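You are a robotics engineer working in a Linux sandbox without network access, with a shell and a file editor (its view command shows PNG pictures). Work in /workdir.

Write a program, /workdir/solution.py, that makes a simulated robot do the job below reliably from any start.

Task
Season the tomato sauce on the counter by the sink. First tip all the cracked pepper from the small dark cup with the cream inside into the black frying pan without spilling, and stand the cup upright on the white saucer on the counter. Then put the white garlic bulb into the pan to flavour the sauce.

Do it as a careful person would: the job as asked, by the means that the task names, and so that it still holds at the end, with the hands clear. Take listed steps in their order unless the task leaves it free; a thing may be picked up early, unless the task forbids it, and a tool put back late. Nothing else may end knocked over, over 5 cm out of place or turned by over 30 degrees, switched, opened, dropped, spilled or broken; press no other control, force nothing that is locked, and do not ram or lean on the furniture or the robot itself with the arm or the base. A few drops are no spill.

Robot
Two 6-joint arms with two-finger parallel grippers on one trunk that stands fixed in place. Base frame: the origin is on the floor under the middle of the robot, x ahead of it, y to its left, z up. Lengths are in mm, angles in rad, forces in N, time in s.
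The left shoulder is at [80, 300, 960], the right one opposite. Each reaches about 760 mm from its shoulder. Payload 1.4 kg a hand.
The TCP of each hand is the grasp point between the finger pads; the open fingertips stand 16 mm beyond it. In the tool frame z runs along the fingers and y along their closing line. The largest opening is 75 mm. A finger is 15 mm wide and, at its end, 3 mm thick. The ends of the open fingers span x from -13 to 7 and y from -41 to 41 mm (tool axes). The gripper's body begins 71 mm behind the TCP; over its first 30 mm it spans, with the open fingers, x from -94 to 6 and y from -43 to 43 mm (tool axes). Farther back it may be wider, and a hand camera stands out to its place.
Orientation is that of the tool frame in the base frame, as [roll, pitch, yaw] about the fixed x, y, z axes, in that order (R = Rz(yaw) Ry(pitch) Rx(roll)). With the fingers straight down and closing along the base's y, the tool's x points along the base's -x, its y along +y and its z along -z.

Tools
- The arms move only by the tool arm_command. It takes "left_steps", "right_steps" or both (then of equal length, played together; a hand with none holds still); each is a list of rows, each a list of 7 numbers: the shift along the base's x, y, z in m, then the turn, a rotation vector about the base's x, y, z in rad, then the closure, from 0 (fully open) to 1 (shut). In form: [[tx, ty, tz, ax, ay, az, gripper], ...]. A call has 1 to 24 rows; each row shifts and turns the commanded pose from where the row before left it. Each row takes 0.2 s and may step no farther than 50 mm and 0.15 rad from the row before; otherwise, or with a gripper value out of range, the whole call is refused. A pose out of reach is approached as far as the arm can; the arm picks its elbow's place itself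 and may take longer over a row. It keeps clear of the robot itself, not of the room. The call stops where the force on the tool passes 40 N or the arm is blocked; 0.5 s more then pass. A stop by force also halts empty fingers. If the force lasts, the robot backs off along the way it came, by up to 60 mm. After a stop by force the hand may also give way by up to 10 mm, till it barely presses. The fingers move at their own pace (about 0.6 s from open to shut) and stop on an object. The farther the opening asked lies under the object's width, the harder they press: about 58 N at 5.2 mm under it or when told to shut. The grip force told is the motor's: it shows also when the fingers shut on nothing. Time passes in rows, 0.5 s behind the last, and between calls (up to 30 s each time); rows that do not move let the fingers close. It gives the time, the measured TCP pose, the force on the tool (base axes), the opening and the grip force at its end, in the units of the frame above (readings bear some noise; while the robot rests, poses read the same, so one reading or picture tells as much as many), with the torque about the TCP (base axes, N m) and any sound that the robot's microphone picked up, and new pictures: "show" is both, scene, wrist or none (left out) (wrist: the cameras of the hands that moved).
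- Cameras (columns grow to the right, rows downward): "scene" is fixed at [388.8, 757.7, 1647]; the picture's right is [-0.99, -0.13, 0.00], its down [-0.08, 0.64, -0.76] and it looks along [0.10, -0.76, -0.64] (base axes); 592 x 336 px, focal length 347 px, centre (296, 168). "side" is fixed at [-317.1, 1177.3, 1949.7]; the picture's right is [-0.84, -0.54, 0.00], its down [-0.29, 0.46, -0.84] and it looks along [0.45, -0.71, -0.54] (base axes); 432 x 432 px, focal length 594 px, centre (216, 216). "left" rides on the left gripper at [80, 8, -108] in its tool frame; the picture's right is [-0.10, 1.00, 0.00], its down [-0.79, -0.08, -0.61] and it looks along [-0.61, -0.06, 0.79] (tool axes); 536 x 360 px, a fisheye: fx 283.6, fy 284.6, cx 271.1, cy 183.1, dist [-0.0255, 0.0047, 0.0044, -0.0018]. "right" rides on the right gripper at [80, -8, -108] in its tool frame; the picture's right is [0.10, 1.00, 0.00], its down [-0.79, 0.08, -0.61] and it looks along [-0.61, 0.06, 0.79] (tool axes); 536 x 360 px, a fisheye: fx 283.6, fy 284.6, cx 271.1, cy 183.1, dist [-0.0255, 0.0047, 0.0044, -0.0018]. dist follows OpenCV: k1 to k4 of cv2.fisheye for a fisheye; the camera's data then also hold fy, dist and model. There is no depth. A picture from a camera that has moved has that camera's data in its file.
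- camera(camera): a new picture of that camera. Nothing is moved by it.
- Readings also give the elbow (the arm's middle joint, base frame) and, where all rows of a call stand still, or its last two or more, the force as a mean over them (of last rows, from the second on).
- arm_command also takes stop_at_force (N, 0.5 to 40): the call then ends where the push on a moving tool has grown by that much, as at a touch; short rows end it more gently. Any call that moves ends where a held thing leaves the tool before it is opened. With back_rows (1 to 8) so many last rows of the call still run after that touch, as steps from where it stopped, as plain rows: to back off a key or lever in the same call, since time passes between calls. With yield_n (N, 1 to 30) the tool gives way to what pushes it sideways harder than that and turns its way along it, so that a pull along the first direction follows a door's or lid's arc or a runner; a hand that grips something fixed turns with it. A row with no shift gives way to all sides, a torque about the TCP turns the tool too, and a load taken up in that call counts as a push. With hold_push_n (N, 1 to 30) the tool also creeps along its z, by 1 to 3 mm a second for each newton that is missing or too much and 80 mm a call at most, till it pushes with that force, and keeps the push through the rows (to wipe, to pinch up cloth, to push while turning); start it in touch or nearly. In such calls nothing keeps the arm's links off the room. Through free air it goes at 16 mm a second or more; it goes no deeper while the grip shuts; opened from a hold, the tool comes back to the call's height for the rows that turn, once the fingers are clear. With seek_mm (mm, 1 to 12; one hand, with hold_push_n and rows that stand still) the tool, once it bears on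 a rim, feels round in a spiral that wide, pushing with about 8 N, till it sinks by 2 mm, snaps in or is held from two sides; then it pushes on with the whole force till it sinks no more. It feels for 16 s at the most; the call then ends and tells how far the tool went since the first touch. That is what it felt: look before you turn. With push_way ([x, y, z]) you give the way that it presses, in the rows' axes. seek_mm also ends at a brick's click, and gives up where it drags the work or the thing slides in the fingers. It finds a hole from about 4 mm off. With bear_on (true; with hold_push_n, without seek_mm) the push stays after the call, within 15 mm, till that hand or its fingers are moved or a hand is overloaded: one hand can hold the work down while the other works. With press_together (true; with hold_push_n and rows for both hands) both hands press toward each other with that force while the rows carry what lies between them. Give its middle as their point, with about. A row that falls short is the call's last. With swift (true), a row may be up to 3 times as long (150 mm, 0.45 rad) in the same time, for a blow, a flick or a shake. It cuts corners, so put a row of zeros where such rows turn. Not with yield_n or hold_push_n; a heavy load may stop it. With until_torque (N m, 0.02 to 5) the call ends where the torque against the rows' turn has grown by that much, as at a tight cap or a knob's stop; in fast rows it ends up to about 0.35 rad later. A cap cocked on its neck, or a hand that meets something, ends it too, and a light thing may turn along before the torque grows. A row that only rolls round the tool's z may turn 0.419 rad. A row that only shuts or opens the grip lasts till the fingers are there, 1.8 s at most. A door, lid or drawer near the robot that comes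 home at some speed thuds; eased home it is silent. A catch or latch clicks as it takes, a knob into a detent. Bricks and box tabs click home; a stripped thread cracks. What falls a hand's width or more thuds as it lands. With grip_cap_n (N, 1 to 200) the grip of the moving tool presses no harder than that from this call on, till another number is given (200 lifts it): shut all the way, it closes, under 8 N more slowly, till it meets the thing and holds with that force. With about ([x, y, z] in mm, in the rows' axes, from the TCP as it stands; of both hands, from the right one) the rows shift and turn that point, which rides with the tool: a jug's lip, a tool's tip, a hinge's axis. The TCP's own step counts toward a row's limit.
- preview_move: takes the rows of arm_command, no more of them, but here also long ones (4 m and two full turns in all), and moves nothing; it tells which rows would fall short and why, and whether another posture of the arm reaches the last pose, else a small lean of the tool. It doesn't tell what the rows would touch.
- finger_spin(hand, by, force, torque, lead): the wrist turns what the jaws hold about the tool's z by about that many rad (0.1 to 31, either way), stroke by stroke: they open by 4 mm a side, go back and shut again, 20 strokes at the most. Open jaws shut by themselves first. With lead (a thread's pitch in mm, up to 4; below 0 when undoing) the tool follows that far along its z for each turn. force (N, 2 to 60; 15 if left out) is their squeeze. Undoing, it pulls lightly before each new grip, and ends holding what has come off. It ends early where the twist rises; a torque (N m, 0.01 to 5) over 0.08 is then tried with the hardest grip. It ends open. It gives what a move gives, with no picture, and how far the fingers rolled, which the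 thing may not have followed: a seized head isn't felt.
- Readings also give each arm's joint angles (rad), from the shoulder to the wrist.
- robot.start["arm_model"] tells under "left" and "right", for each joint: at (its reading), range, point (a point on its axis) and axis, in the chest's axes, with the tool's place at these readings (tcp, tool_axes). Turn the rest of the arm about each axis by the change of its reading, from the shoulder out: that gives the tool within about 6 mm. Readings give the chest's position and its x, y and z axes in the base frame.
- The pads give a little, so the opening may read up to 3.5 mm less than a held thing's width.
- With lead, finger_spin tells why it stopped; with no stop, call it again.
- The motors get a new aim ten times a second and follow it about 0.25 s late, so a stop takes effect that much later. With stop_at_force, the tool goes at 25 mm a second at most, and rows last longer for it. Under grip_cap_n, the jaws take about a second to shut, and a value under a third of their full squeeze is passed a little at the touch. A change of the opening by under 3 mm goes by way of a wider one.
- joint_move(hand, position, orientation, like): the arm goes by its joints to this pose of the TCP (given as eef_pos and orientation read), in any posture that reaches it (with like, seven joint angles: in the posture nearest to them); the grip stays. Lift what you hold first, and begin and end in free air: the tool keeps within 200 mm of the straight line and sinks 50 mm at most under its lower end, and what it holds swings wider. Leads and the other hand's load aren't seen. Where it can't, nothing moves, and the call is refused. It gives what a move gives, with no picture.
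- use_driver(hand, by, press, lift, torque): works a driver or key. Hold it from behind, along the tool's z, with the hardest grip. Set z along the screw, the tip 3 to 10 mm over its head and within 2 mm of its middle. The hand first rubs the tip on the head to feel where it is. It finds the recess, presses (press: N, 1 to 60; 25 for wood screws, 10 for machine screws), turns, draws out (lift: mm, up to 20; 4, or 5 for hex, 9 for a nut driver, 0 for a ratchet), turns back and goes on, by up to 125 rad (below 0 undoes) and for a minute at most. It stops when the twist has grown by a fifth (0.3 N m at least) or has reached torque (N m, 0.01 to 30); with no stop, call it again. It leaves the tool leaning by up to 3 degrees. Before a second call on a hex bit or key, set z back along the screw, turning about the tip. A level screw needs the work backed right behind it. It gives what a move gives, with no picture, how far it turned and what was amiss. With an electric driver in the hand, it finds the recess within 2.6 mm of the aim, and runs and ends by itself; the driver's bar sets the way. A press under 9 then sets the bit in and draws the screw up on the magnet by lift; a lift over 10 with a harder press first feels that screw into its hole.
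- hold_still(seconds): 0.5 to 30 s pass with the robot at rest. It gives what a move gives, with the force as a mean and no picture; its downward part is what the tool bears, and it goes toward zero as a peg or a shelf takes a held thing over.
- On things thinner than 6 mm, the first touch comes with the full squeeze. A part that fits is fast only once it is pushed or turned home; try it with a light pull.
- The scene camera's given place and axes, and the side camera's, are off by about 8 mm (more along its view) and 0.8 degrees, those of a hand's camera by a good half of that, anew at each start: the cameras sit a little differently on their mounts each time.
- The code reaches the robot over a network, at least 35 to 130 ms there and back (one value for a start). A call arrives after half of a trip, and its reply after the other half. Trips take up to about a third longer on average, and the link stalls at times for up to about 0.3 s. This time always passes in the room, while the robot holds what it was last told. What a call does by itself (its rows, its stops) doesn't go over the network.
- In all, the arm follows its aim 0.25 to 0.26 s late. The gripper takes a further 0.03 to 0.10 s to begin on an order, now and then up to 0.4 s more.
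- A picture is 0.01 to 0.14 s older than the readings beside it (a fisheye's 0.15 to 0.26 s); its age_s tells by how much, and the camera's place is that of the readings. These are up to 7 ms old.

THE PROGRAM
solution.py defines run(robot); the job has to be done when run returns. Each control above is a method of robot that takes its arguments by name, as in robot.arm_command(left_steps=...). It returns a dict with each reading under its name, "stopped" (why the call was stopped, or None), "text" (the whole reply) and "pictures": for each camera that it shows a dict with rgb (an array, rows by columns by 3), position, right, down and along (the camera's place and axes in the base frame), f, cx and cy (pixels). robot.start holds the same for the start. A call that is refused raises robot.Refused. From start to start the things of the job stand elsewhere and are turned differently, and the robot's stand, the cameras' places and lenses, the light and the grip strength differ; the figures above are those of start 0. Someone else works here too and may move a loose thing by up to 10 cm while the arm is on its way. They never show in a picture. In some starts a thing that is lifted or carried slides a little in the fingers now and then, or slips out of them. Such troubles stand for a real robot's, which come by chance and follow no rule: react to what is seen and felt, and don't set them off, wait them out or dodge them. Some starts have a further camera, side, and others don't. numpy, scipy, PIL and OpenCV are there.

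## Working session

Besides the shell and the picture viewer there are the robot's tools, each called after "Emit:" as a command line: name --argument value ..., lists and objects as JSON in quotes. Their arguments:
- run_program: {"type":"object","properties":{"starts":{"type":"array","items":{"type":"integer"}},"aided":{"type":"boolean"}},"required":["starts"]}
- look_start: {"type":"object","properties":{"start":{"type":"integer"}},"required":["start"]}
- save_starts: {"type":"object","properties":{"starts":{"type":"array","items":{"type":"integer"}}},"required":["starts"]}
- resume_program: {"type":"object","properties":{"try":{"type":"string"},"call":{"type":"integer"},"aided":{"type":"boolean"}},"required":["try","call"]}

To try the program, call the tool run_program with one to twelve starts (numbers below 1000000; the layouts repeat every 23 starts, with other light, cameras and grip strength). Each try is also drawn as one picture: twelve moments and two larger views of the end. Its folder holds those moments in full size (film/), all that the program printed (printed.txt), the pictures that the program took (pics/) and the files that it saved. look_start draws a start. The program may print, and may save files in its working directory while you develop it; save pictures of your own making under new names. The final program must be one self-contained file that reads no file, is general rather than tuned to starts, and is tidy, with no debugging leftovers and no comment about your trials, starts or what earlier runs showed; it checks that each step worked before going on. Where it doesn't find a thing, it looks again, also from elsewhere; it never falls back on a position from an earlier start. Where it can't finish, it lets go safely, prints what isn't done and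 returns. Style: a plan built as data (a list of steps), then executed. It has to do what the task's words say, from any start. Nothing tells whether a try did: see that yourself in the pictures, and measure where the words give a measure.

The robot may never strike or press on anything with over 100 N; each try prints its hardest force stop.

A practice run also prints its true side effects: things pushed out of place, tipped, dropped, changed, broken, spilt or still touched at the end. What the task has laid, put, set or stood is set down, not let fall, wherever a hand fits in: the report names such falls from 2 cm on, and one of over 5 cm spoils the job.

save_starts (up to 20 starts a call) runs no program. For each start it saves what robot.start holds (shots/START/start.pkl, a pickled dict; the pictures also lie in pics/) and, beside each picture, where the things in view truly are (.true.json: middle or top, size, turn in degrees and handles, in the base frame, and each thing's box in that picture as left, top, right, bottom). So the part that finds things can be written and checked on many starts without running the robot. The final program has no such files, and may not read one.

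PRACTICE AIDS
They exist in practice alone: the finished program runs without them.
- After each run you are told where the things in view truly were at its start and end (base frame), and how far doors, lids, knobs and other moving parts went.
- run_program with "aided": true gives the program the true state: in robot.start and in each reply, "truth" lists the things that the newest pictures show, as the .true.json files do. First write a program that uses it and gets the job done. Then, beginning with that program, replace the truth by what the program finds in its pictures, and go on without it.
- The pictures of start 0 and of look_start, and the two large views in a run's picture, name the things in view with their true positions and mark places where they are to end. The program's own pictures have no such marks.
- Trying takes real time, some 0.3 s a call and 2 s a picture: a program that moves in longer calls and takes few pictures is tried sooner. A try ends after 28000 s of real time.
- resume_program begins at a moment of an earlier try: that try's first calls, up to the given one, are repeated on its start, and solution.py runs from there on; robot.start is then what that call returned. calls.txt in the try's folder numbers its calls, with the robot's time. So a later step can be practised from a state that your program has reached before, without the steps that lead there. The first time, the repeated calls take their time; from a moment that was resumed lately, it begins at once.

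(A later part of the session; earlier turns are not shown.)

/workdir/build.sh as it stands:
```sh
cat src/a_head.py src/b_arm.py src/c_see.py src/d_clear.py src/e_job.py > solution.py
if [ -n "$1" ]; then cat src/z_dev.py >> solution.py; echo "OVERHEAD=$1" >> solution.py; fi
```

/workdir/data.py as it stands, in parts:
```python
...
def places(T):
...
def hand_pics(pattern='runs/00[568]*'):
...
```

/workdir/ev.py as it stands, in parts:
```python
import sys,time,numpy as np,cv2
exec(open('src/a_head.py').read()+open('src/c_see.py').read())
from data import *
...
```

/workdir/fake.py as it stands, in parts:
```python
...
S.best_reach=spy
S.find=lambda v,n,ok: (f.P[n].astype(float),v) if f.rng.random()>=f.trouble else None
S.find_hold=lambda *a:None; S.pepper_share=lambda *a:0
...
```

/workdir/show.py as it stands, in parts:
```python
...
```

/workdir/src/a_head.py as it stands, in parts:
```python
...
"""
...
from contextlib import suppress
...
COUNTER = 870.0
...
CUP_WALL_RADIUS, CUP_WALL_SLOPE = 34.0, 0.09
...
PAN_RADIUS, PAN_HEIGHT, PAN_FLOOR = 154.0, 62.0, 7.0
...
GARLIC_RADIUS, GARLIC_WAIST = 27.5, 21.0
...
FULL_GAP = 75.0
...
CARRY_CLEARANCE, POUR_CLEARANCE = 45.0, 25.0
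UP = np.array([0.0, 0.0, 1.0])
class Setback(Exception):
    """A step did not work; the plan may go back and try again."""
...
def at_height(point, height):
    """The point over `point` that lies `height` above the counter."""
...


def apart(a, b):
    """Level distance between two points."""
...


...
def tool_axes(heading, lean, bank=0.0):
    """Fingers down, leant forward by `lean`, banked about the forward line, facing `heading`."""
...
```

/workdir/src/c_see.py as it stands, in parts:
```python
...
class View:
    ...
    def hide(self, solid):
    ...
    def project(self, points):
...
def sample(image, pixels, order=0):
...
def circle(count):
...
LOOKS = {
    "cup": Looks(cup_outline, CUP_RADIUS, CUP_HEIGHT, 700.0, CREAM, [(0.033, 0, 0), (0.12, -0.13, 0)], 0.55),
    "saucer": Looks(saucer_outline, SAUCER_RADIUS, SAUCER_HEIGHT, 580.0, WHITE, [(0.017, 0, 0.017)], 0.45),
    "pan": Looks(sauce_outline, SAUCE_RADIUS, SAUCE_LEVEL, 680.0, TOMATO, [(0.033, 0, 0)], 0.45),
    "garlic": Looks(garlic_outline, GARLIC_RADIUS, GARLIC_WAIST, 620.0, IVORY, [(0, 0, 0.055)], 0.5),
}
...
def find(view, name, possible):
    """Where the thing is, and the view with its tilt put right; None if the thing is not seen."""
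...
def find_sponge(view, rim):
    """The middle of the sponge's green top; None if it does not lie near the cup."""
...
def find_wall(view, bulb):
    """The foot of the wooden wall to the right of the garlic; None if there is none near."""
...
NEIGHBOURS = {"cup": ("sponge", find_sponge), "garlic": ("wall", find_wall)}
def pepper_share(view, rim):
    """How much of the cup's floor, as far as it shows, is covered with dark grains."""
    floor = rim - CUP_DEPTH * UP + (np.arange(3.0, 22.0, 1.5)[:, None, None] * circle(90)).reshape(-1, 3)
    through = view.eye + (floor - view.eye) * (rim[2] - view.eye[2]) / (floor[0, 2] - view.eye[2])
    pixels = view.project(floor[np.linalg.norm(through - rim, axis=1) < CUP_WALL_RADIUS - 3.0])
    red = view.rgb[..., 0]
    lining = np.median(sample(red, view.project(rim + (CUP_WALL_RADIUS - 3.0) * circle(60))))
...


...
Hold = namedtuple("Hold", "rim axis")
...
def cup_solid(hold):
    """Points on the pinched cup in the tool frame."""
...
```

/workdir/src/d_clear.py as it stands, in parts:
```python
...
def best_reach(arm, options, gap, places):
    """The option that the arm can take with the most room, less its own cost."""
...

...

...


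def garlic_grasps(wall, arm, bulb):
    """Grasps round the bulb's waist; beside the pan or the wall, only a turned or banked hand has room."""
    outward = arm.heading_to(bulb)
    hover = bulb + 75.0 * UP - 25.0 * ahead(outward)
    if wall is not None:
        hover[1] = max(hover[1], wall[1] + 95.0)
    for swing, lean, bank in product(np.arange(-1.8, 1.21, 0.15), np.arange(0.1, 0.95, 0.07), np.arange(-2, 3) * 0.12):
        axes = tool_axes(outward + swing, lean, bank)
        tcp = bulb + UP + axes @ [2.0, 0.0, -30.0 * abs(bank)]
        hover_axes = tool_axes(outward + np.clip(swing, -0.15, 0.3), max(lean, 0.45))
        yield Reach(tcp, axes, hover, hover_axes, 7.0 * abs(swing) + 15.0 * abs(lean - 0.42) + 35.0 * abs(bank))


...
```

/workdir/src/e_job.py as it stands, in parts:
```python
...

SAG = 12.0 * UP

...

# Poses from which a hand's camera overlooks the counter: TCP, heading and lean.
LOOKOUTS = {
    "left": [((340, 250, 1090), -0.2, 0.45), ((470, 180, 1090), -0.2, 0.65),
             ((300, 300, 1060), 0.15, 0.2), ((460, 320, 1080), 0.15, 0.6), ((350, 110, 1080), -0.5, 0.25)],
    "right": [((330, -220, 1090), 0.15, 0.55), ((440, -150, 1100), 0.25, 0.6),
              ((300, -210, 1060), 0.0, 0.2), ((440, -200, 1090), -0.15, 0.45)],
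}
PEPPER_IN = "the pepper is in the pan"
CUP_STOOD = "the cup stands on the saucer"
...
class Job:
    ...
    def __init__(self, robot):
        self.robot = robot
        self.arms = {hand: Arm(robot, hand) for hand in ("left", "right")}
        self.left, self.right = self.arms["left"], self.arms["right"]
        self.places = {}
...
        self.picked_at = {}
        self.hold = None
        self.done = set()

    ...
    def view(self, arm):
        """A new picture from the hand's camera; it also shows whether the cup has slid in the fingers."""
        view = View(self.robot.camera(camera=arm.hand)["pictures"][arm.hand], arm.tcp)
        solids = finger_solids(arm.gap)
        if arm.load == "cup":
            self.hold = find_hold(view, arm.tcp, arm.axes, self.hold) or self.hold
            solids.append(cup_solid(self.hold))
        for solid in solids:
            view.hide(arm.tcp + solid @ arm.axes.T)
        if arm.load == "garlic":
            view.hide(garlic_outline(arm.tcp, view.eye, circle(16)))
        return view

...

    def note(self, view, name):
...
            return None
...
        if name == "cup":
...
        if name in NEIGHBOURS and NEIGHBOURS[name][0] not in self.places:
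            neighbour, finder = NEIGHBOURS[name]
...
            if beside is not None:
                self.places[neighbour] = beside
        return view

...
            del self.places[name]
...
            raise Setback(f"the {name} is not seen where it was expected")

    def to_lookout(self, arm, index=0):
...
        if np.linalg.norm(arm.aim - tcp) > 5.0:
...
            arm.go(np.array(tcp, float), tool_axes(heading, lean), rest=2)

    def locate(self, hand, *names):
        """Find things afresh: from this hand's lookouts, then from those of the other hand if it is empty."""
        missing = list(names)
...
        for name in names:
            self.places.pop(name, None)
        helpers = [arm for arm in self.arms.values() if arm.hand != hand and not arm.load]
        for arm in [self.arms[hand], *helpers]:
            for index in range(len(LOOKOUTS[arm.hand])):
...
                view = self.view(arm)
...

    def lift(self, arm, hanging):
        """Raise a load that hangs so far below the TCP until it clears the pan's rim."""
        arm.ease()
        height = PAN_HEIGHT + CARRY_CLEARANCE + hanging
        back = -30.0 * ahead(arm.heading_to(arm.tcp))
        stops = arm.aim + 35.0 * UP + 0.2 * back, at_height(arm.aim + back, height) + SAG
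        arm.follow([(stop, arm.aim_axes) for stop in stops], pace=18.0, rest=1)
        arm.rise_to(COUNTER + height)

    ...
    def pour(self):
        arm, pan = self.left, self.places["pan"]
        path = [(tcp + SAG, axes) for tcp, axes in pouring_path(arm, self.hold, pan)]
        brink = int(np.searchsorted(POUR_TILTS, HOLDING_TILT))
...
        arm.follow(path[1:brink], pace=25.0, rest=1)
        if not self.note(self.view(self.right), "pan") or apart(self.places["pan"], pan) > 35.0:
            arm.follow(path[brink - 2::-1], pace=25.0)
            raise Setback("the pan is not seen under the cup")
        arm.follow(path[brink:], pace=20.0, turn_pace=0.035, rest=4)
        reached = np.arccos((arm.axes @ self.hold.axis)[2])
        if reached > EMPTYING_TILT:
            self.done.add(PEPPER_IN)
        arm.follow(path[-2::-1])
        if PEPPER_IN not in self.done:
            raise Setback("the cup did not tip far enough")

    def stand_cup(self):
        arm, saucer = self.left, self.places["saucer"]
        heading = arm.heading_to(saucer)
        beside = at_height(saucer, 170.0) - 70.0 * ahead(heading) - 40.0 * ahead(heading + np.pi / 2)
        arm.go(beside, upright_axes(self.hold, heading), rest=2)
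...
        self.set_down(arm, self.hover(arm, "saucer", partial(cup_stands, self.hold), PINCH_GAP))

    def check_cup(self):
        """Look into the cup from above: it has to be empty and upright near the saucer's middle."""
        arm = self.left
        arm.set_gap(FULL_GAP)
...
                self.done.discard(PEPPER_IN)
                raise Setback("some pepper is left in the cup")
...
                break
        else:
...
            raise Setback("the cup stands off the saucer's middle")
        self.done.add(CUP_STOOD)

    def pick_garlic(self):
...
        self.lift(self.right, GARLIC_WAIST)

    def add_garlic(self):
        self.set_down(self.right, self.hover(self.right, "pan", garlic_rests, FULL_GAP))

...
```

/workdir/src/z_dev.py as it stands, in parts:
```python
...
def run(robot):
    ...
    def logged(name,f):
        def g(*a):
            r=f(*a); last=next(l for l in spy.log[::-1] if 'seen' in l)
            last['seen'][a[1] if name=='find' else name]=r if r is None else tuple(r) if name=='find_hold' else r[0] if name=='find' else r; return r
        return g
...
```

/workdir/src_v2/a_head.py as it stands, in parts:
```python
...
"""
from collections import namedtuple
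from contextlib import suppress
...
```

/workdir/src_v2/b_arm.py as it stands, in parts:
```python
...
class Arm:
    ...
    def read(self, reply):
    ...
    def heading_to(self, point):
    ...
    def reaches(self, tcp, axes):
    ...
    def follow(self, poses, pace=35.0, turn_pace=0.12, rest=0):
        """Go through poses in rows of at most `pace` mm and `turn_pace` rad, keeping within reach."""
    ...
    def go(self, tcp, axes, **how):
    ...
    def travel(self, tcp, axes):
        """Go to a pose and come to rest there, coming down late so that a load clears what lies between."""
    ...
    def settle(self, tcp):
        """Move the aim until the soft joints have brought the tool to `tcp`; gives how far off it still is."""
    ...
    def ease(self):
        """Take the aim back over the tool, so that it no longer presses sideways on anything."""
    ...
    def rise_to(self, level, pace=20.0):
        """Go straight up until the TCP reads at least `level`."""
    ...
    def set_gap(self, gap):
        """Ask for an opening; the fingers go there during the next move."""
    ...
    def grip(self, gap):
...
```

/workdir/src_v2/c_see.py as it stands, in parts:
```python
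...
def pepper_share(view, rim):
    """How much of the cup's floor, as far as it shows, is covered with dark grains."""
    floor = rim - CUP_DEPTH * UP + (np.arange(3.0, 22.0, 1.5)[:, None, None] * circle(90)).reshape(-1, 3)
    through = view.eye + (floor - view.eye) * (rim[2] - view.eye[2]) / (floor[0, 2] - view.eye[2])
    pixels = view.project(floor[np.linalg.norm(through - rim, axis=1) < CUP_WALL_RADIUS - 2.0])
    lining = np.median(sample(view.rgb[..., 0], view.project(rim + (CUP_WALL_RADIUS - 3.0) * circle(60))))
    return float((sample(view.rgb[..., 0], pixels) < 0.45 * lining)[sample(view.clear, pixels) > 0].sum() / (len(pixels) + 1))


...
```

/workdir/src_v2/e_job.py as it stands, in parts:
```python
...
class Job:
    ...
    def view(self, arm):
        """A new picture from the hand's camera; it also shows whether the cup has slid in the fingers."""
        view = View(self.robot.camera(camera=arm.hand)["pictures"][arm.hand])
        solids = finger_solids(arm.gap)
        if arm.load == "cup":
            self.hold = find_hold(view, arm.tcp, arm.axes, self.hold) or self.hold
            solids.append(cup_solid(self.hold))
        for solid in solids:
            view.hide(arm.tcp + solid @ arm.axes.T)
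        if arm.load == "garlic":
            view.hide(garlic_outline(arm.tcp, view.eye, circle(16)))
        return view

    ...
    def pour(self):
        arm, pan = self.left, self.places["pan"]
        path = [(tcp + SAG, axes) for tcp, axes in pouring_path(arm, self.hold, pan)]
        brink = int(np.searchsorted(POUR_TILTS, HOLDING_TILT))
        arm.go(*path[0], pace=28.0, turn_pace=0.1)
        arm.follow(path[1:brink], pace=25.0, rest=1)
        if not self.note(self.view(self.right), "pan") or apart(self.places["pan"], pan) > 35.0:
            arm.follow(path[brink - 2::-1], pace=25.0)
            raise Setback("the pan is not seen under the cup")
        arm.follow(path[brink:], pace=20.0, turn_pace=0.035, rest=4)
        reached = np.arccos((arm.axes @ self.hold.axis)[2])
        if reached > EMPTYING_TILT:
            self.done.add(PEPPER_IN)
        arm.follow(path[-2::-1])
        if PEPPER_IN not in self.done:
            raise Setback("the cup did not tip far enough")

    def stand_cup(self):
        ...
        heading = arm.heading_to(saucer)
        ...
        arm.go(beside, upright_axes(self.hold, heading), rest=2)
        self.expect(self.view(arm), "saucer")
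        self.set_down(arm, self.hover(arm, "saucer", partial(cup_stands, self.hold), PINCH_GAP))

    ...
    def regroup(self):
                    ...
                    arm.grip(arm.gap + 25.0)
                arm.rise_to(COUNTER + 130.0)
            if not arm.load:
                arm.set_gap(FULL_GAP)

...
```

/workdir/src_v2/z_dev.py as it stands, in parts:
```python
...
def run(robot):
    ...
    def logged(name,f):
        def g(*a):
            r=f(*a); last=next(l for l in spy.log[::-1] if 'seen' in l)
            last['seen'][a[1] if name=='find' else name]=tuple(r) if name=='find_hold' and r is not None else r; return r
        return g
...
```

```bash
cd /workdir && cp -r src src_v2 && python - <<'E'
import re
def sub(path,old,new):
    s=open(path).read(); assert s.count(old)==1,(path,old,s.count(old)); open(path,'w').write(s.replace(old,new))
# --- seeing
sub('src/c_see.py','''    pixels = view.project(floor[np.linalg.norm(through - rim, axis=1) < CUP_WALL_RADIUS - 2.0])
    lining = np.median(sample(view.rgb[..., 0], view.project(rim + (CUP_WALL_RADIUS - 3.0) * circle(60))))
    return float((sample(view.rgb[..., 0], pixels) < 0.45 * lining)[sample(view.clear, pixels) > 0].sum() / (len(pixels) + 1))
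''','''    pixels = view.project(floor[np.linalg.norm(through - rim, axis=1) < CUP_WALL_RADIUS - 3.0])
    red = view.rgb[..., 0]
    lining = np.median(sample(red, view.project(rim + (CUP_WALL_RADIUS - 3.0) * circle(60))))
    grains = (red < 0.42 * lining) & (red < 0.94 * cv2.morphologyEx(red, cv2.MORPH_CLOSE, np.ones((7, 7), np.uint8)))
    return sample(grains * view.clear, pixels).sum() / (len(pixels) + 50.0)
''')
# --- poses
sub('src/d_clear.py','''def garlic_grasps(wall''','''def peering_pose(arm, rim, distance):
    """A pose from which the hand's camera looks into the cup, as steeply as the wrist allows."""
    def pose(lean):
        axes = tool_axes(arm.heading_to(rim), lean)
        return rim - axes @ [15.0, 0.0, distance], axes

    return pose(0.06 + next((lean for lean in np.arange(0.1, 0.7, 0.04) if arm.reaches(*pose(lean))), 0.7))


def garlic_grasps(wall''')
sub('src/a_head.py','from collections import namedtuple','from collections import Counter, namedtuple')
# --- job
J='src/e_job.py'
sub(J,'''        self.picked_at = {}
''','''        self.times_missed = Counter()
        self.picked_at = {}
''')
sub(J,'''["pictures"][arm.hand])''','''["pictures"][arm.hand], arm.tcp)''')
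s=open(J).read()
a=s.index('    def note(self'); b=s.index('    def lift(self')
s=s[:a]+'''    def note(self, view, name):
        """Remember where the thing and its neighbour are; gives the view put right by the thing, if that is seen."""
        found = find(view, name, partial(self.possible, name))
        if found is None:
            return None
        self.places[name], view = found
        if name == "cup":
            view.hide(cup_solid(Hold(self.places[name], UP)))
        if name in NEIGHBOURS and NEIGHBOURS[name][0] not in self.places:
            neighbour, finder = NEIGHBOURS[name]
            beside = finder(view, self.places[name])
            if beside is not None:
                self.places[neighbour] = beside
        return view

    def expect(self, arm, name):
        if not self.note(self.view(arm), name):
            del self.places[name]
            self.times_missed[name] += 1
            raise Setback(f"the {name} is not seen where it was expected")

    def to_lookout(self, arm, index=0):
        lookouts = LOOKOUTS[arm.hand]
        tcp, heading, lean = lookouts[index % len(lookouts)]
        if np.linalg.norm(arm.aim - tcp) > 5.0:
            arm.rise_to(SAFE_LEVEL[arm.load], pace=35.0)
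            arm.go(np.array(tcp, float), tool_axes(heading, lean), rest=2)

    def locate(self, hand, *names):
        """Find things afresh: from this hand's lookouts, then from those of the other hand if it is empty."""
        missing = list(names)
        first = sum(self.times_missed[name] for name in names)
        for name in names:
            self.places.pop(name, None)
        helpers = [arm for arm in self.arms.values() if arm.hand != hand and not arm.load]
        for arm in [self.arms[hand], *helpers]:
            for index in range(len(LOOKOUTS[arm.hand])):
                self.to_lookout(arm, first + index)
                view = self.view(arm)
                for name in missing:
                    view = self.note(view, name) or view
                missing = [name for name in missing if name not in self.places]
                if not missing:
                    break
            self.to_lookout(arm)
            if not missing:
                return
        raise Setback(f"the {' and the '.join(missing)} cannot be found")

    def hover(self, arm, name, options, gap):
        """Hover by the thing until it is seen where it was expected; gives the way down to it."""
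        for _ in range(4):
            expected = np.maximum(self.places[name], at_height(self.places[name], LOOKS[name].height))
            around = {other: place for other, place in self.places.items() if other != (arm.load or name)}
            reach = best_reach(arm, options(arm, expected), gap, around)
            arm.travel(reach.hover, reach.hover_axes)
            self.expect(arm, name)
            moved = self.places[name] - expected
            if apart(self.places[name], expected) < 25.0:
                return reach._replace(tcp=reach.tcp + moved, hover=reach.hover + moved)
        raise Setback(f"the {name} is not seen twice in one place")

    def take(self, arm, name, options, gap, widths):
        """Close the fingers on the thing and make sure by their opening that they have it."""
        arm.set_gap(gap)
        reach = self.picked_at[name] = self.hover(arm, name, options, gap)
        above = reach.tcp + 45.0 * UP + 0.15 * (reach.hover - reach.tcp) * [1.0, 1.0, 0.0]
        arm.follow([(stop, reach.axes) for stop in (arm.aim, above, reach.tcp)], pace=15.0)
        if arm.settle(reach.tcp) > 12.0:
            raise Setback(f"the fingers do not get down to the {name}")
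        arm.grip(0.0)
        if not widths[0] < arm.gap < widths[1]:
            raise Setback(f"the fingers missed the {name}")
        arm.load = name

'''+s[b:]
open(J,'w').write(s)
sub(J,'''SAG = 12.0 * UP
''','''SAG = 12.0 * UP

# The TCP's height from which a hand with this load passes over everything on the counter.
SAFE_LEVEL = {None: COUNTER + 125.0, "garlic": COUNTER + 130.0, "cup": COUNTER + 150.0}
''')
sub(J,'''        height = PAN_HEIGHT + CARRY_CLEARANCE + hanging
''','''        arm.ease()
        height = PAN_HEIGHT + CARRY_CLEARANCE + hanging
''')
sub(J,'''        arm.go(*path[0], pace=28.0, turn_pace=0.1)
''','''        arm.travel(*path[0])
''')
sub(J,'''        self.expect(self.view(arm), "saucer")
''','''        self.expect(arm, "saucer")
''')
s=open(J).read()
a=s.index('    def check_cup(self'); b=s.index('    def add_garlic(self')
s=s[:a]+'''    def check_cup(self):
        """Look into the cup from above: it has to be empty and upright near the saucer's middle."""
        arm = self.left
        arm.set_gap(FULL_GAP)
        for distance in (80.0, 115.0):
            arm.go(*peering_pose(arm, self.places["cup"], distance), rest=2)
            view = self.note(self.view(arm), "cup")
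            if view and pepper_share(view, self.places["cup"]) > 0.15:
                self.done.discard(PEPPER_IN)
                raise Setback("some pepper is left in the cup")
            if view and self.note(view, "saucer"):
                break
        else:
            self.locate("left", "cup", "saucer")
        if apart(self.places["cup"], self.places["saucer"]) > 28.0:
            raise Setback("the cup stands off the saucer's middle")
        self.done.add(CUP_STOOD)

    def pick_garlic(self):
        self.take(self.right, "garlic", partial(garlic_grasps, self.places.get("wall")), FULL_GAP, (35.0, 68.0))
        self.lift(self.right, GARLIC_WAIST)

'''+s[b:]
open(J,'w').write(s)
sub(J,'''                arm.rise_to(COUNTER + 130.0)
''','''                arm.ease()
                arm.rise_to(SAFE_LEVEL[arm.load])
''')
sub('src/z_dev.py',"tuple(r) if name=='find_hold' and r is not None else r; return r","r if r is None else tuple(r) if name=='find_hold' else r[0] if name=='find' else r; return r")
sub('fake.py',"f.P[n].astype(float) if","(f.P[n].astype(float),v) if")
E
sh build.sh && python fake.py "range(23)"; cat ev.py; ls runs; cat runs/004*/printed.txt | head -30
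```

```text
0 w-410 |646,215 s-3 l40 c21 $2 |463,281 s-5 l40 c7 $0 |534,-308 s-69 l22 c14 $9 |513,-116 s0 l23 c28 $0 287 44 13 0.9
1 w-360 |669,241 s-3 l40 c21 $2 |512,291 s-4 l40 c7 $0 |568,-223 s34 l30 c18 $6 |550,-33 s0 l29 c19 $0 272 44 13 0.9
2 w-410 |608,209 s-4 l40 c21 $2 |456,202 s-5 l40 c7 $0 |506,-308 s-69 l22 c14 $9 |485,-117 s-0 l23 c28 $0 280 44 13 0.8
3 w-410 |621,207 s-3 l40 c21 $2 |465,258 s-5 l40 c7 $0 |523,-265 s35 l26 c21 $5 |500,-66 s0 l26 c23 $0 265 44 13 0.8
4 w-360 |736,252 s-11 l54 c7 $4 |480,323 s-5 l54 c9 $0 |591,-260 s26 l26 c8 $4 |572,-68 s-0 l29 c19 $0 281 44 13 1.0
5 w-410 |670,216 s-3 l40 c21 $2 |513,267 s-4 l40 c7 $0 |578,-263 s-0 l26 c20 $0 |549,-56 s0 l26 c23 $0 271 44 13 0.9
6 w-360 |631,262 s40 l45 c25 $6 |451,377 s-5 l45 c8 $0 |555,-260 s0 l27 c9 $5 |538,-69 s0 l26 c23 $0 280 43 13 0.8
7 w-360 |740,258 s-20 l56 c6 $6 |486,352 s-5 l56 c9 $0 |586,-260 s26 l26 c8 $4 |567,-68 s-0 l29 c19 $1 283 44 13 0.9
8 w-410 |604,222 s-4 l40 c22 $2 |420,210 s-5 l40 c7 $0 |469,-300 s-78 l18 c21 $11 |449,-111 s0 l17 c38 $0 276 42 13 0.8
9 w-410 |670,208 s-3 l40 c21 $2 |514,259 s-4 l40 c7 $0 |573,-264 s34 l26 c21 $5 |549,-63 s-0 l26 c23 $0 274 44 13 0.8
10 w-410 |547,246 s-4 l43 c21 $1 |386,201 s-6 l43 c7 $0 |433,-308 s-69 l22 c14 $9 |413,-120 s0 l23 c28 $0 272 42 13 0.8
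11 w-310 |664,316 s-3 l40 c21 $2 |506,366 s-4 l40 c7 $0 |578,-164 s-0 l26 c21 $0 |540,29 s-0 l34 c26 $5 277 44 13 0.9
12 w-460 |693,123 s-3 l47 c21 $1 |453,260 s-5 l47 c8 $0 |518,-385 s17 l42 c6 $7 |496,-186 s0 l26 c23 $3 271 44 13 0.8
13 w-410 |682,254 s40 l56 c2 $10 |461,368 s-5 l56 c9 $0 |531,-261 s43 l30 c21 $7 |512,-70 s-0 l26 c23 $1 281 42 13 0.8
14 w-310 |596,328 s-4 l40 c21 $2 |417,303 s-5 l40 c7 $0 |474,-210 s17 l26 c9 $3 |458,-25 s0 l26 c23 $0 263 44 13 0.7
15 w-360 |568,268 s-4 l40 c21 $2 |411,253 s-5 l40 c7 $0 |463,-260 s17 l34 c9 $5 |446,-72 s0 l26 c23 $1 260 44 13 0.7
16 w-410 |638,152 s5 l45 c22 $1 |537,322 s-4 l45 c8 $0 |538,-308 s-69 l22 c14 $9 |517,-116 s-0 l23 c28 $0 286 44 13 0.8
17 w-460 |692,102 s6 l47 c22 $2 |467,252 s-5 l47 c8 $0 |590,-360 s34 l30 c10 $6 |568,-161 s-0 l26 c23 $1 281 44 13 0.9
18 w-360 |631,255 s5 l40 c21 $3 |467,225 s-5 l40 c7 $0 |518,-288 s-0 l50 c6 $7 |485,-103 s0 l49 c25 $3 267 44 13 0.8
19 w-410 |644,210 s-3 l40 c22 $2 |459,202 s-5 l40 c7 $0 |509,-308 s-69 l22 c14 $9 |488,-117 s0 l23 c28 $0 282 44 13 0.8
20 w-360 |590,202 s-4 l43 c22 $1 |451,383 s-5 l43 c7 $0 |486,-260 s17 l34 c9 $5 |468,-71 s0 l26 c23 $1 263 44 13 0.8
21 w-360 |725,203 s6 l49 c23 $3 |477,344 s-5 l50 c8 $0 |628,-260 s17 l34 c9 $5 |594,-73 s-0 l34 c26 $3 282 44 13 0.9
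22 w-410 |716,213 s41 l59 c-1 $11 |474,270 s-5 l59 c9 $0 |538,-308 s-69 l22 c14 $9 |517,-116 s-0 l23 c28 $0 297 42 13 0.9
import sys,time,numpy as np,cv2
exec(open('src/a_head.py').read()+open('src/c_see.py').read())
from data import *
from vis import grid
np.set_printoptions(precision=0,suppress=True,linewidth=200)
def view(d):
    v=View(d['pic'],d['tcp']); solids=finger_solids(d['gap'])
    if d['cam']=='left' and d['gap']<20:
        h=find_hold(v,d['tcp'],d['axes'],Hold(d['axes'].T@(13*UP)+[0,-34,0],d['axes'].T@UP))
        if h is not None: solids.append(cup_solid(h))
    for s in solids: v.hide(d['tcp']+s@d['axes'].T)
    if d['cam']=='right' and 45<d['gap']<65: v.hide(garlic_outline(d['tcp'],v.eye,circle(16)))
    return v
WANT={'surveyl0':'cup saucer','surveyr0':'garlic pan','pick_cupl0':'cup','stand_cupl0':'saucer','stand_cupl1':'saucer','stand_cupl2':'cup saucer','stand_cupl3':'cup saucer','stand_cupl4':'cup saucer',
 'pick_garlicr0':'garlic pan','pick_garlicr1':'garlic','add_garlicr0':'pan','pick_garlicr5':'garlic','add_garlicr3':'garlic'}
def one(d):
    names=[k for k in d['seen'] if k in LOOKS] if d['seen'] is not None else WANT.get(d['kind'],'').split(); out=[]
    if not names: return out
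    v=view(d); kind=d['step'].replace('survey','locate')
    if d['tcp'][2]>1055: kind='pour' if kind=='pour' else 'locate'
    elif kind=='stand_cup': kind='check_cup' if d['gap']>25 else 'beside' if d['tcp'][2]>1005 else 'over'
    for name in names:
        t=time.time(); L=LOOKS[name]; F=[fit_outline(v,L,c) for c in candidates(v,L)]; t=time.time()-t
        P=d['P']; ok=lambda c: name!='garlic' or all(apart(c,P[o])>LOOKS[o].radius for o in('cup','saucer'))
        good=max([f for f in F if apart(f[0],P[name])<55],key=lambda f:f[1],default=None); bad=max([f for f in F if apart(f[0],P[name])>=55 and ok(f[0])],key=lambda f:f[1],default=None)
        out.append((kind,name,d['id'][2:3]+'_'+d['id'][9:],good and np.r_[good[0][:3]-P[name],good[0][3:]*57],good[1] if good else 0,bad[1] if bad else 0,t))
        if good and good[1]>L.share:
            v=v.tilted(good[0][3:])
            if name=='cup': v.hide(cup_solid(Hold(good[0][:3],UP)))
    return out
if __name__=='__main__':
  from multiprocessing import Pool
  cv2.setNumThreads(1)
  O=[o for r in Pool().map(one,list(hand_pics('runs/'+sys.argv[1]))) for o in r]
  for k in sorted({o[:2] for o in O}):
    Q=[o for o in O if o[:2]==k]; th=LOOKS[k[1]].share; e=np.array([o[3] for o in Q if o[4]>th]); sh=np.array([o[4] for o in Q])
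    print(*k,len(Q),'m',e.mean(0),'sd',e.std(0),'max',abs(e).max(0)[:3],'share',100*np.percentile(sh,[10,50]),'WEAK',[f'{o[2]}={o[4]:.2f}' for o in Q if o[4]<th+.08][:6],'FP',[f'{o[2]}={o[5]:.2f}' for o in Q if o[5]>th-.03][:6])
  print(np.mean([o[6] for o in O]))
003_start0
004_start0
005_start0
005_start23
005_start46
006_start1
006_start10
006_start2
006_start4
007_start1
008_start0
008_start1
008_start10
008_start2
008_start23
008_start3
008_start4
008_start46
008_start5
008_start6
008_start7
008_start8
009_start11
009_start12
009_start13
009_start14
009_start15
009_start16
009_start17
009_start18
009_start19
009_start20
009_start21
009_start22
1 left t 1.2 cmd [302.3 298.6 988.5] err [-0.9  0.5 -4.6] [-0.05  0.92  0.12] F [-1.7, 0.2, -3.2] gap 75.0 None
2 right t 2.3 cmd [ 306.3 -302.5  984.6] err [-1.8  0.1 -4.4] [0.   0.8  0.06] F [-1.6, 0.5, -2.4] gap 75.0 None
3 left t 3.9 cmd [400. 260. 975.] err [-1.6  1.7 -0.1] [-0.13 -0.39  0.19] F [-5.3, 1.2, -2.0] gap 75.0 None
4 left t 5.5 cmd [400. 260. 975.] err [-1.1  1.8 -0.4] [-0.23 -0.21  0.25] F [-4.6, 0.6, -2.1] gap 37.9 None
5 left t 7.0 cmd [400. 260. 975.] err [-0.7  1.6 -0.5] [-0.13 -0.39  0.19] F [-1.1, 1.5, 0.8] gap 0.0 None
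6 left t 8.2 cmd [400. 260. 975.] err [-1.4  1.7 -0.4] [-0.1  -0.11  0.14] F [-2.4, 1.2, -0.3] gap 44.9 None
7 right t 10.8 cmd [ 380. -280. 1040.] err [ 0.   0.3 -0.7] [-0.32  0.41 -0.08] F [3.1, -0.1, 1.4] gap 75.0 None
8 left t 12.8 cmd [ 480.  240. 1020.] err [ 0.3  1.9 -2.7] [0.01 0.54 0.53] F [1.1, 0.3, 0.4] gap 44.9 None
9 left t 14.5 cmd [640.93 215.63 972.  ] err [-0.83  1.27  2.6 ] [-0.03 -0.38  0.22] F [-8.1, 2.5, -1.7] gap 44.9 None
10 left t 15.3 cmd [641.6  214.61 969.92] err [-1.    1.59  2.48] [-0.2  -0.48  0.23] F [-12.8, 1.8, -4.4] gap 44.9 None
11 left t 16.1 cmd [641.86 214.16 969.6 ] err [-1.06  1.74  1.4 ] [-0.32 -0.52  0.15] F [-7.1, 0.6, -1.8] gap 44.9 None
   settled [-0.13  0.27 -1.  ] [-0.16 -0.07 -0.07]
12 left t 17.4 cmd [641.86 214.16 909.6 ] err [0.64 0.74 8.5 ] [-0.2  -0.54  0.27] F [1.8, 0.2, 2.1] gap 44.9 None
13 left t 18.2 cmd [640.61 214.74 904.72] err [0.89 0.16 7.08] [-0.13 -0.51  0.4 ] F [1.9, 0.6, 1.4] gap 44.9 None
   settled [ 0.57 -0.73 -0.2 ] [0.07 0.01 0.15]
   cup {'name': 'pepper cup', 'centre': [636.0, 183.0, 895.0], 'size': [78.0, 76.0, 51.0], 'yaw': 168.0, 'tilt': 0, 'foot_top_z': [870.0, 921.0]}
15 left t 20.2 cmd [640.61 214.74 904.72] err [ 1.09 -0.24  6.68] [-0.15 -0.62  0.12] F [0.9, 0.3, 2.4] gap 6.1 None
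   cup {'name': 'pepper cup', 'centre': [636.0, 181.0, 895.0], 'size': [78.0, 76.0, 51.0], 'yaw': 169.0, 'tilt': 0, 'foot_top_z': [870.0, 921.0]}
16 left t 21.8 cmd [640.61 214.74 974.72] err [ -5.61   1.06 -19.12] [ 0.34  2.49 -0.11] F [-6.9, 0.9, -5.2] gap 5.7 None
   cup {'name': 'pepper cup', 'centre': [628.0, 184.0, 936.0], 'size': [78.0, 76.0, 51.0], 'yaw': 169.0, 'tilt': 5, 'foot_top_z': [906.0, 966.0]}
125 125 [ 0.53  0.77  1.71 -1.26  0.71 -1.94] [   0.   -0. 1018.] 17
116 116 [ 0.54  0.76  1.73 -1.14  0.73 -1.89] [ -1.   1. 986.] 14
107 107 [ 0.54  0.76  1.71 -1.05  0.76 -1.77] [ -1.   1. 965.] 8
97 98 [ 0.55  0.75  1.67 -0.94  0.8  -1.64] [ -2.   1. 955.] 3
88 88 [ 0.55  0.74  1.62 -0.81  0.84 -1.5 ] [ -2.   2. 955.] 3
79 79 [ 0.55  0.73  1.55 -0.66  0.89 -1.36] [ -3.   2. 958.] 8
70 70 [ 0.56  0.72  1.46 -0.5   0.94 -1.22] [ -3.   3. 966.] 13
61 61 [ 0.56  0.72  1.36 -0.33  1.02 -1.08] [ -4.   3. 973.] 18
52 52 [ 0.57  0.73  1.25 -0.16  1.09 -0.95] [ -7.   6. 981.] 22
42 43 [ 0.57  0.74  1.15  0.02  1.18 -0.83] [-13.  11. 987.] 25
```

```bash
cd /workdir && sed -n '31,70p' runs/004*/printed.txt | cut -c1-220; python fake.py "range(6)" 0.12 | cut -c1-200 | head -60
```

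```text
33 33 [ 0.57  0.74  1.07  0.22  1.26 -0.72] [-25.  20. 993.] 26
24 24 [ 0.57  0.72  1.01  0.42  1.32 -0.62] [-42.  34. 998.] 22
15 15 [ 0.55  0.69  0.98  0.61  1.36 -0.51] [ -62.   47. 1002.] 12
6 6 [ 0.53  0.69  0.96  0.72  1.33 -0.38] [ -71.   50. 1005.] 1
17 left t 24.2 cmd [ 544.03   -9.32 1001.91] err [ 43.97 102.52 -20.41] [-1.78  2.47 21.82] F [-1.5, 0.1, 0.1] gap 0.0 stopped in row 8 (left hand): the held thing left the tool; the commanded pose is now the measured on
   cup {'name': 'pepper cup', 'centre': [634.0, 179.0, 895.0], 'size': [78.0, 76.0, 51.0], 'yaw': 172.0, 'tilt': 0, 'foot_top_z': [870.0, 921.0]}
18 left t 25.8 cmd [ 559.39  -25.03 1010.7 ] err [ 46.91 106.43 -28.3 ] [-4.95  2.69 22.15] F [7.3, -2.0, 1.2] gap 0.0 None
   cup {'name': 'pepper cup', 'centre': [634.0, 179.0, 895.0], 'size': [78.0, 76.0, 51.0], 'yaw': 172.0, 'tilt': 0, 'foot_top_z': [870.0, 921.0]}
19 left t 27.4 cmd [ 579.93  -51.33 1017.47] err [ 46.47 107.63 -17.07] [-8.59  3.36 21.05] F [0.4, 0.4, -0.3] gap 0.0 None
   cup {'name': 'pepper cup', 'centre': [634.0, 179.0, 895.0], 'size': [78.0, 76.0, 51.0], 'yaw': 172.0, 'tilt': 0, 'foot_top_z': [870.0, 921.0]}
20 left t 28.9 cmd [ 594.7   -73.9  1022.58] err [ 46.3  107.4  -10.08] [-11.68   4.59  19.32] F [-0.3, 0.4, 1.5] gap 0.0 None
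   cup {'name': 'pepper cup', 'centre': [634.0, 179.0, 895.0], 'size': [78.0, 76.0, 51.0], 'yaw': 172.0, 'tilt': 0, 'foot_top_z': [870.0, 921.0]}
21 left t 30.5 cmd [ 601.21  -88.92 1026.45] err [ 45.99 106.12  -9.85] [-13.79   6.41  16.78] F [0.9, -0.6, 1.8] gap 0.0 None
   cup {'name': 'pepper cup', 'centre': [634.0, 179.0, 895.0], 'size': [78.0, 76.0, 51.0], 'yaw': 172.0, 'tilt': 0, 'foot_top_z': [870.0, 921.0]}
23 left t 32.1 cmd [ 600.65  -97.78 1029.  ] err [ 44.35 103.08 -10.2 ] [-15.19   8.11  14.09] F [-0.2, -0.4, 1.1] gap 0.0 None
   cup {'name': 'pepper cup', 'centre': [634.0, 179.0, 895.0], 'size': [78.0, 76.0, 51.0], 'yaw': 172.0, 'tilt': 0, 'foot_top_z': [870.0, 921.0]}
25 left t 33.8 cmd [ 594.7  -102.13 1029.95] err [ 45.1  103.23  -9.95] [-16.63   9.6   11.51] F [-0.7, -0.5, 2.5] gap 0.0 None
   cup {'name': 'pepper cup', 'centre': [634.0, 179.0, 895.0], 'size': [78.0, 76.0, 51.0], 'yaw': 172.0, 'tilt': 0, 'foot_top_z': [870.0, 921.0]}
27 left t 35.4 cmd [ 585.55 -103.6  1029.03] err [ 45.15 103.5  -10.73] [-17.36  11.     8.58] F [-0.8, 0.2, 1.8] gap 0.0 None
   cup {'name': 'pepper cup', 'centre': [634.0, 179.0, 895.0], 'size': [78.0, 76.0, 51.0], 'yaw': 172.0, 'tilt': 0, 'foot_top_z': [870.0, 921.0]}
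29 left t 37.0 cmd [ 575.24 -103.65 1026.09] err [ 44.86 102.95 -13.89] [-18.03  12.28   5.32] F [-1.7, 0.4, 2.6] gap 0.0 None
   cup {'name': 'pepper cup', 'centre': [634.0, 179.0, 895.0], 'size': [78.0, 76.0, 51.0], 'yaw': 172.0, 'tilt': 0, 'foot_top_z': [870.0, 921.0]}
31 left t 38.7 cmd [ 564.2  -102.38 1026.59] err [ 45.8  102.88 -11.39] [-18.32  13.04   2.25] F [0.6, -0.4, 2.5] gap 0.0 None
   cup {'name': 'pepper cup', 'centre': [634.0, 179.0, 895.0], 'size': [78.0, 76.0, 51.0], 'yaw': 172.0, 'tilt': 0, 'foot_top_z': [870.0, 921.0]}
33 left t 40.3 cmd [ 552.87 -100.27 1027.62] err [ 45.33 103.47 -17.52] [-17.48  14.39  -0.97] F [-1.6, 0.1, 2.1] gap 0.0 None
   cup {'name': 'pepper cup', 'centre': [634.0, 179.0, 895.0], 'size': [78.0, 76.0, 51.0], 'yaw': 172.0, 'tilt': 0, 'foot_top_z': [870.0, 921.0]}
35 left t 41.3 cmd [ 541.82  -97.29 1036.42] err [ 55.28  99.99 -24.82] [-16.33  22.95  -1.72] F [-4.2, -0.6, 2.3] gap 0.0 None
   cup {'name': 'pepper cup', 'centre': [634.0, 179.0, 895.0], 'size': [78.0, 76.0, 51.0], 'yaw': 172.0, 'tilt': 0, 'foot_top_z': [870.0, 921.0]}
37 left t 42.2 cmd [ 531.4   -93.56 1054.44] err [ 66.1   95.86 -41.64] [-15.45  32.8   -2.86] F [-2.0, 0.3, 1.6] gap 0.0 None
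   cup {'name': 'pepper cup', 'centre': [634.0, 179.0, 895.0], 'size': [78.0, 76.0, 51.0], 'yaw': 172.0, 'tilt': 0, 'foot_top_z': [870.0, 921.0]}
39 left t 43.0 cmd [ 523.16  -88.82 1081.35] err [ 73.84  90.32 -68.15] [-12.    41.31  -4.71] F [-5.6, 2.1, 2.4] gap 0.0 None
   cup {'name': 'pepper cup', 'centre': [634.0, 179.0, 895.0], 'size': [78.0, 76.0, 51.0], 'yaw': 172.0, 'tilt': 0, 'foot_top_z': [870.0, 921.0]}
time_s: 43.0
left_eef_pos: [597.0, 1.5, 1013.2]
left_orientation: [1.281, 0.129, 0.23]
left_ft_force: [-5.6, 2.1, 2.4]
left_torque: [0.02, 0.13, -0.01]
left_finger_gap: 0.0
left_grip_force: 43.6
left_joint angles: [0.33, 0.942, 0.0, 1.653, -1.506, 0.658, -1.042]
0 w-410
    Could not tip the pepper into the pan: the cup slipped out of the fingers.
    Could not tip the pepper into the pan: the cup slipped out of the fingers.
    Could not put the garlic into the pan: the pan is not seen where it was expected.
    Could not put the garlic into the pan: the pan is not seen where it was expected. 587 78 33 1.8
1 w-360
    Could not tip the pepper into the pan: the cup slipped out of the fingers.
    Could not pick up the garlic: the garlic is not seen where it was expected. 420 61 23 1.5
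2 w-410
    Could not pick up the cup: the cup is not seen where it was expected.
    Could not pick up the cup: the cup is not seen where it was expected. 347 54 20 0.9
3 w-410
    Could not pick up the cup: the cup is not seen where it was expected.
    Could not stand the cup on the saucer: the cup slipped out of the fingers. 373 60 22 1.0
4 w-360
    Could not pick up the cup: the cup is not seen where it was expected. 316 48 16 1.1
5 w-410
    Could not tip the pepper into the pan: the pan is not seen under the cup.
    Could not stand the cup on the saucer: the saucer is not seen where it was expected.
    Could not stand the cup on the saucer: the cup slipped out of the fingers. 417 66 26 1.3
```

```bash
cd /workdir && cat > t10.py <<'E'
import ev
from ev import *
def two(d):
    v=view(d); r=find(v,'garlic',lambda p:apart(p,d['P']['garlic'])<160)
    if r is None: return d['id'],'none'
    p=find(r[1],'pan',lambda p:apart(p,d['P']['pan'])<160); w=find_wall(r[1],r[0])
    return d['id'],d['tcp'][2].round(),r[0]-d['P']['garlic'],round(r[0][2]-891),'pan rel',p and (p[0]-d['P']['pan'])-(r[0]-d['P']['garlic']),'wall rel',None if w is None or 'sponge' not in d['P'] else round((w[1]-r[0][1])-(d['P']['sponge'][1]-690-d['P']['garlic'][1]))
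from multiprocessing import Pool
cv2.setNumThreads(1)
D=[d for d in hand_pics('runs/00[89]*') if d['cam']=='right' and d['step']=='pick_garlic' and d['tcp'][2]<1020 and d['gap']>70]
for r in Pool().map(two,D): print(*r)
E
python t10.py
```

```text
009_start11:52 959.0 [ -8. -11.   3.] 3 pan rel [ 9. -4. -3.] wall rel None
009_start12:87 946.0 [-11.   6.  -5.] -5 pan rel [ -5. -13.   8.] wall rel -1
009_start13:43 944.0 [-7. -3. -4.] -4 pan rel [ 7. -4. -0.] wall rel -4
009_start13:55 950.0 [-9. -3. -3.] -3 pan rel [10. -4. -3.] wall rel -9
009_start13:67 955.0 [-7. -1. -5.] -5 pan rel [ 8. -2. -0.] wall rel -12
009_start13:79 907.0 [-6. -3. -3.] -3 pan rel [ 0. -7.  2.] wall rel -30
009_start13:81 956.0 [-7.  1. -5.] -5 pan rel [ 7. -4.  0.] wall rel -10
009_start13:93 952.0 [-7. -0. -5.] -5 pan rel [ 7. -7. -1.] wall rel -8
009_start13:101 954.0 [-8. -1. -4.] -4 pan rel None wall rel 0
009_start13:110 952.0 [-7. -1. -4.] -4 pan rel None wall rel 0
009_start14:44 971.0 [ 2.  5. -1.] -1 pan rel [-3. -3. -4.] wall rel 0
009_start15:42 958.0 [-1. -4. -7.] -7 pan rel [ 8. -5. -4.] wall rel 0
009_start17:45 944.0 [-6. -2. -5.] -5 pan rel [  6. -10.  -2.] wall rel 2
009_start18:41 983.0 [4. 3. 4.] 4 pan rel [-9. -1. -6.] wall rel -4
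009_start19:40 970.0 [-8. -1. -2.] -2 pan rel [ 5. -5. -3.] wall rel 0
009_start20:52 949.0 [ -4.   1. -13.] -13 pan rel [-14. -22.   7.] wall rel 0
009_start21:42 937.0 [ -7.  -2. -10.] -10 pan rel None wall rel -4
009_start22:39 954.0 [-12.  -3.  -7.] -7 pan rel [13. -8. -2.] wall rel 0
```

```bash
cd /workdir && cat > t10.py <<'E'
import ev
from ev import *
def two(d):
    v=view(d); r=find(v,'cup',lambda p:apart(p,d['P']['cup'])<160)
    if r is None: return d['id'],'none'
    r[1].hide(cup_solid(Hold(r[0],UP))); w=find_sponge(r[1],r[0])
    return d['id'],d['tcp'][2].round(),r[0]-d['P']['cup'],'true',d['P']['sponge']-d['P']['cup'],'rel',None if w is None else (w-r[0])-(d['P']['sponge']-d['P']['cup'])
from multiprocessing import Pool
cv2.setNumThreads(1)
D=[d for d in hand_pics('runs/009*') if d['cam']=='left' and (d['step']=='pick_cup' or d['kind']=='locatel0') and d['gap']>30 and 'sponge' in d['P']]
for r in Pool().map(two,D): print(*r)
E
python t10.py
```

```text
009_start11:3 1087.0 [-9. -1.  5.] true [ 90.  97. -18.] rel None
009_start11:8 965.0 [ 1.  6. 10.] true [ 90.  97. -18.] rel [-8.  5. -0.]
009_start11:10 985.0 [-4.  3. 10.] true [ 90.  97. -18.] rel [-8. -1. -0.]
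009_start11:12 996.0 [-3.  3.  9.] true [ 90.  97. -18.] rel [-2. -1. -0.]
009_start12:3 1084.0 [-15. -13.   5.] true [ 21. 137. -18.] rel [ 5. -3. -0.]
009_start12:10 1036.0 [-13.  -3. -29.] true [ 21. 137. -18.] rel [ 9. -3. -0.]
009_start12:12 none
009_start12:18 973.0 [  5. -11.  17.] true [ 21. 137. -18.] rel [ 3. -3. -0.]
009_start12:20 1004.0 [ 2. -7. 11.] true [ 21. 137. -18.] rel None
009_start12:27 1037.0 [-13.  -4. -30.] true [ 21. 137. -18.] rel [ 7. -3. -0.]
009_start12:29 946.0 [ 17. -16.  29.] true [ 21. 137. -18.] rel [-37.   1.  -0.]
009_start12:36 928.0 [  8. -10.   8.] true [ 19. 137. -18.] rel [-15.  -1.  -0.]
009_start12:44 922.0 [  2. -10.   9.] true [ 16. 137. -20.] rel [-30.   1.   0.]
009_start12:51 937.0 [  2. -10.   7.] true [ 17. 137. -18.] rel [-3.  1. -0.]
009_start12:53 994.0 [ 3. -5. 11.] true [ 17. 137. -18.] rel [ 1. -1. -0.]
009_start13:2 1089.0 [-7. -9. -5.] true [-49. 105. -18.] rel [ 9.  1. -0.]
009_start13:6 965.0 [ 2.  1. -4.] true [-49. 105. -18.] rel None
009_start14:3 1085.0 [-9. -0.  2.] true [108.  85. -18.] rel [-14.  -1.  -0.]
009_start14:10 995.0 [-3.  3.  4.] true [108.  85. -18.] rel [-2. -1. -0.]
009_start14:12 992.0 [-2. -1.  2.] true [108.  85. -18.] rel [-6. -1. -0.]
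009_start15:3 1085.0 [-1.  5.  6.] true [140.  95. -18.] rel [-20.  19.  -0.]
009_start15:10 1009.0 [ 5.  4. 11.] true [140.  95. -18.] rel [-2.  3. -0.]
009_start16:3 1085.0 [-14. -12.   9.] true [121. 160. -18.] rel [ 3. -8. -0.]
009_start16:11 1018.0 [-5. -4. 18.] true [121. 160. -18.] rel [ 1. -6. -0.]
009_start16:44 969.0 [-6.  2. 16.] true [191. -10. -32.] rel None
009_start16:53 1029.0 [-4.  1. 15.] true [191. -10. -32.] rel [-37.   4.  14.]
009_start16:61 1026.0 [-4.  1. 16.] true [191. -10. -32.] rel [-39.   2.  14.]
009_start16:69 1018.0 [-4.  1. 16.] true [191. -10. -32.] rel [-39.   6.  14.]
009_start16:77 1026.0 [-4.  1. 16.] true [191. -10. -32.] rel [-39.   2.  14.]
009_start16:85 1024.0 [-4.  1. 16.] true [191. -10. -32.] rel [-37.   2.  14.]
009_start16:93 1028.0 [-4.  1. 15.] true [191. -10. -32.] rel [-39.   2.  14.]
009_start17:3 1085.0 [-16.  -8.   5.] true [ 18. 160. -18.] rel [12. -6. -0.]
009_start17:8 none
009_start17:14 1007.0 [ -1. -11.  13.] true [ 38. 162. -18.] rel [ 2. -2. -0.]
009_start17:16 1004.0 [  8. -11.  16.] true [ 38. 162. -18.] rel [12.  4. -0.]
009_start18:3 1085.0 [-15.   9.   5.] true [ 72. 109. -18.] rel [-10.  -1.  -0.]
009_start18:8 974.0 [-10.   1.   3.] true [ 72. 109. -18.] rel [-6. -1. -0.]
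009_start19:3 1088.0 [-2. 13.  6.] true [116. 102. -18.] rel [-14. -16.  -0.]
009_start19:8 1010.0 [ 6. -3. 13.] true [116. 102. -18.] rel [-6.  4. -0.]
009_start20:3 1086.0 [-11.   6.  13.] true [122. 160. -18.] rel [-34.  24.  -0.]
009_start20:10 1007.0 [-10.   3.  12.] true [122. 160. -18.] rel [-10.   2.  -0.]
009_start21:3 1086.0 [ -1. -17.  -1.] true [ 30. 160. -18.] rel None
009_start21:8 1003.0 [12. -4. 11.] true [ 30. 160. -18.] rel None
009_start22:2 1092.0 [-15.   7.   7.] true [-82.  97. -18.] rel [ 4. -3. -0.]
009_start22:6 1011.0 [-7.  8. 18.] true [-82.  97. -18.] rel [34. -5. -0.]
```

```bash
cd /workdir && cat dbg.py | head -40; python dbg.py '009_start12' 9_12:10/cup 9_12:27/cup 9_12:29/cup 9_12:18/cup; python show.py runs/009_start12 1,30
```

```text
from ev import *
want=[a.split('/') for a in sys.argv[2:]]; ims=[]
for d in hand_pics('runs/'+sys.argv[1]):
    for k,name in want:
        if d['id'][2:3]+'_'+d['id'][9:]==k:
            v=view(d); L=LOOKS[name]; F=[fit_outline(v,L,c) for c in candidates(v,L)]
            print(k,name,*[f"{(f[0][:3]-d['P'][name]).astype(int)}{(f[0][3:]*57).astype(int)}{f[1]:.2f}" for f in F if f[1]>0.42 or apart(f[0],d['P'][name])<55])
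            im=d['pic']['rgb'][...,::-1].copy(); im[v.clear==0,0]|=64
            for f in F:
                if f[1]>0.42 or apart(f[0],d['P'][name])<55:
                    w=v.tilted(f[0][3:])
                    for u in w.project(L.outline(f[0][:3],w.eye,circle(40))): cv2.circle(im,tuple(u.round().astype(int)),1,(0,255,0),-1)
            cv2.putText(im,k+name,(5,256),0,0.6,(0,255,255),2); ims.append(cv2.resize(im[:270],None,fx=.85,fy=.85))
cv2.imwrite('v/a.png',grid(ims,4))
9_12:10 cup [-12  -3 -28][ 0 -1]0.75
9_12:18 cup [  4 -10  17][1 4]0.85
9_12:27 cup [-13  -3 -30][ 0 -1]0.75
9_12:29 cup [ 16 -15  28][3 7]0.66 [212  11   3][0 2]0.57
1 locate l 4 [ -0.    0.  110.3] [306.6, 298.9, 990.9] F [-0.2, 0.5, -2.7] gap 75.0 [679  93 895] 0 
2 locate l 7 [ 32.4 -49.9  95. ] [338.5, 250.8, 1084.2] F [0.2, -0.5, -2.0] gap 75.0 [679  93 895] 0 
3 locate camera left
4 locate r 4 [ -0.    0.  110.6] [301.3, -299.2, 989.5] F [0.7, 0.3, -2.4] gap 75.0 [ 520 -385  896] 0 
5 locate r 7 [26.8 79.4 95. ] [329.3, -219.7, 1086.7] F [1.4, -0.3, 0.5] gap 75.0 [ 520 -385  896] 0 
6 locate camera right
7 overhead l 22 [ 262.2 -149.   -90.6] [601.1, 101.8, 1003.1] F [-9.5, 3.6, -3.4] gap 75.0 [679  93 895] 0 
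8 overhead camera left
9 pick_cup l 6 [-28.8  46.8  44.8] [574.4, 146.0, 1036.2] F [10.9, -3.0, 4.3] gap 39.9 [679  93 895] 0 
10 pick_cup camera left
11 pick_cup l 11 [  55.2  -35.2 -102.5] [622.7, 115.2, 930.0] F [-7.0, 3.0, -2.3] gap 39.9 [679  93 895] 0 
12 pick_cup camera left
13 pick_cup l 4 [-0.7  0.3 74.6] [628.4, 113.3, 1007.1] F [9.9, -4.0, 1.4] gap 39.9 [679  93 895] 0 
14 locate l 13 [-287.9  137.1   73.9] [343.7, 249.1, 1096.0] F [3.0, -1.1, 4.4] gap 75.0 [679  93 895] 0 
15 locate camera left
16 locate camera right
17 pick_cup l 13 [ 283.  -125.6 -118.1] [621.4, 127.8, 973.1] F [-11.6, 4.0, -3.6] gap 39.9 [679  93 895] 0 
18 pick_cup camera left
19 pick_cup l 6 [44.8 -6.6 25.8] [666.9, 118.7, 1004.4] F [-10.7, 2.3, -4.7] gap 39.9 [679  93 895] 0 
20 pick_cup camera left
21 locate l 13 [-327.8  132.2   92.3] [342.0, 249.6, 1089.5] F [0.2, -1.6, 0.1] gap 75.0 [679  93 895] 0 
22 locate camera left
23 locate camera right
24 overhead l 21 [ 261.8 -145.   -90.6] [600.4, 104.5, 994.7] F [2.1, 0.2, -0.4] gap 75.0 [679  93 895] 0 
25 overhead camera left
26 pick_cup l 6 [-29.1  46.6  45.4] [575.0, 149.4, 1036.8] F [10.8, -2.3, 3.8] gap 39.9 [679  93 895] 0 
27 pick_cup camera left
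28 pick_cup l 11 [  55.5  -39.  -103.5] [629.0, 111.9, 946.2] F [-10.1, 4.9, -2.0] gap 39.9 [679  93 895] 0 
29 pick_cup camera left
30 pick_cup l 3 [-0.5  0.2 58.5] [626.7, 114.0, 985.8] F [0.6, -0.3, 0.0] gap 39.9 [679  93 895] 0 
```

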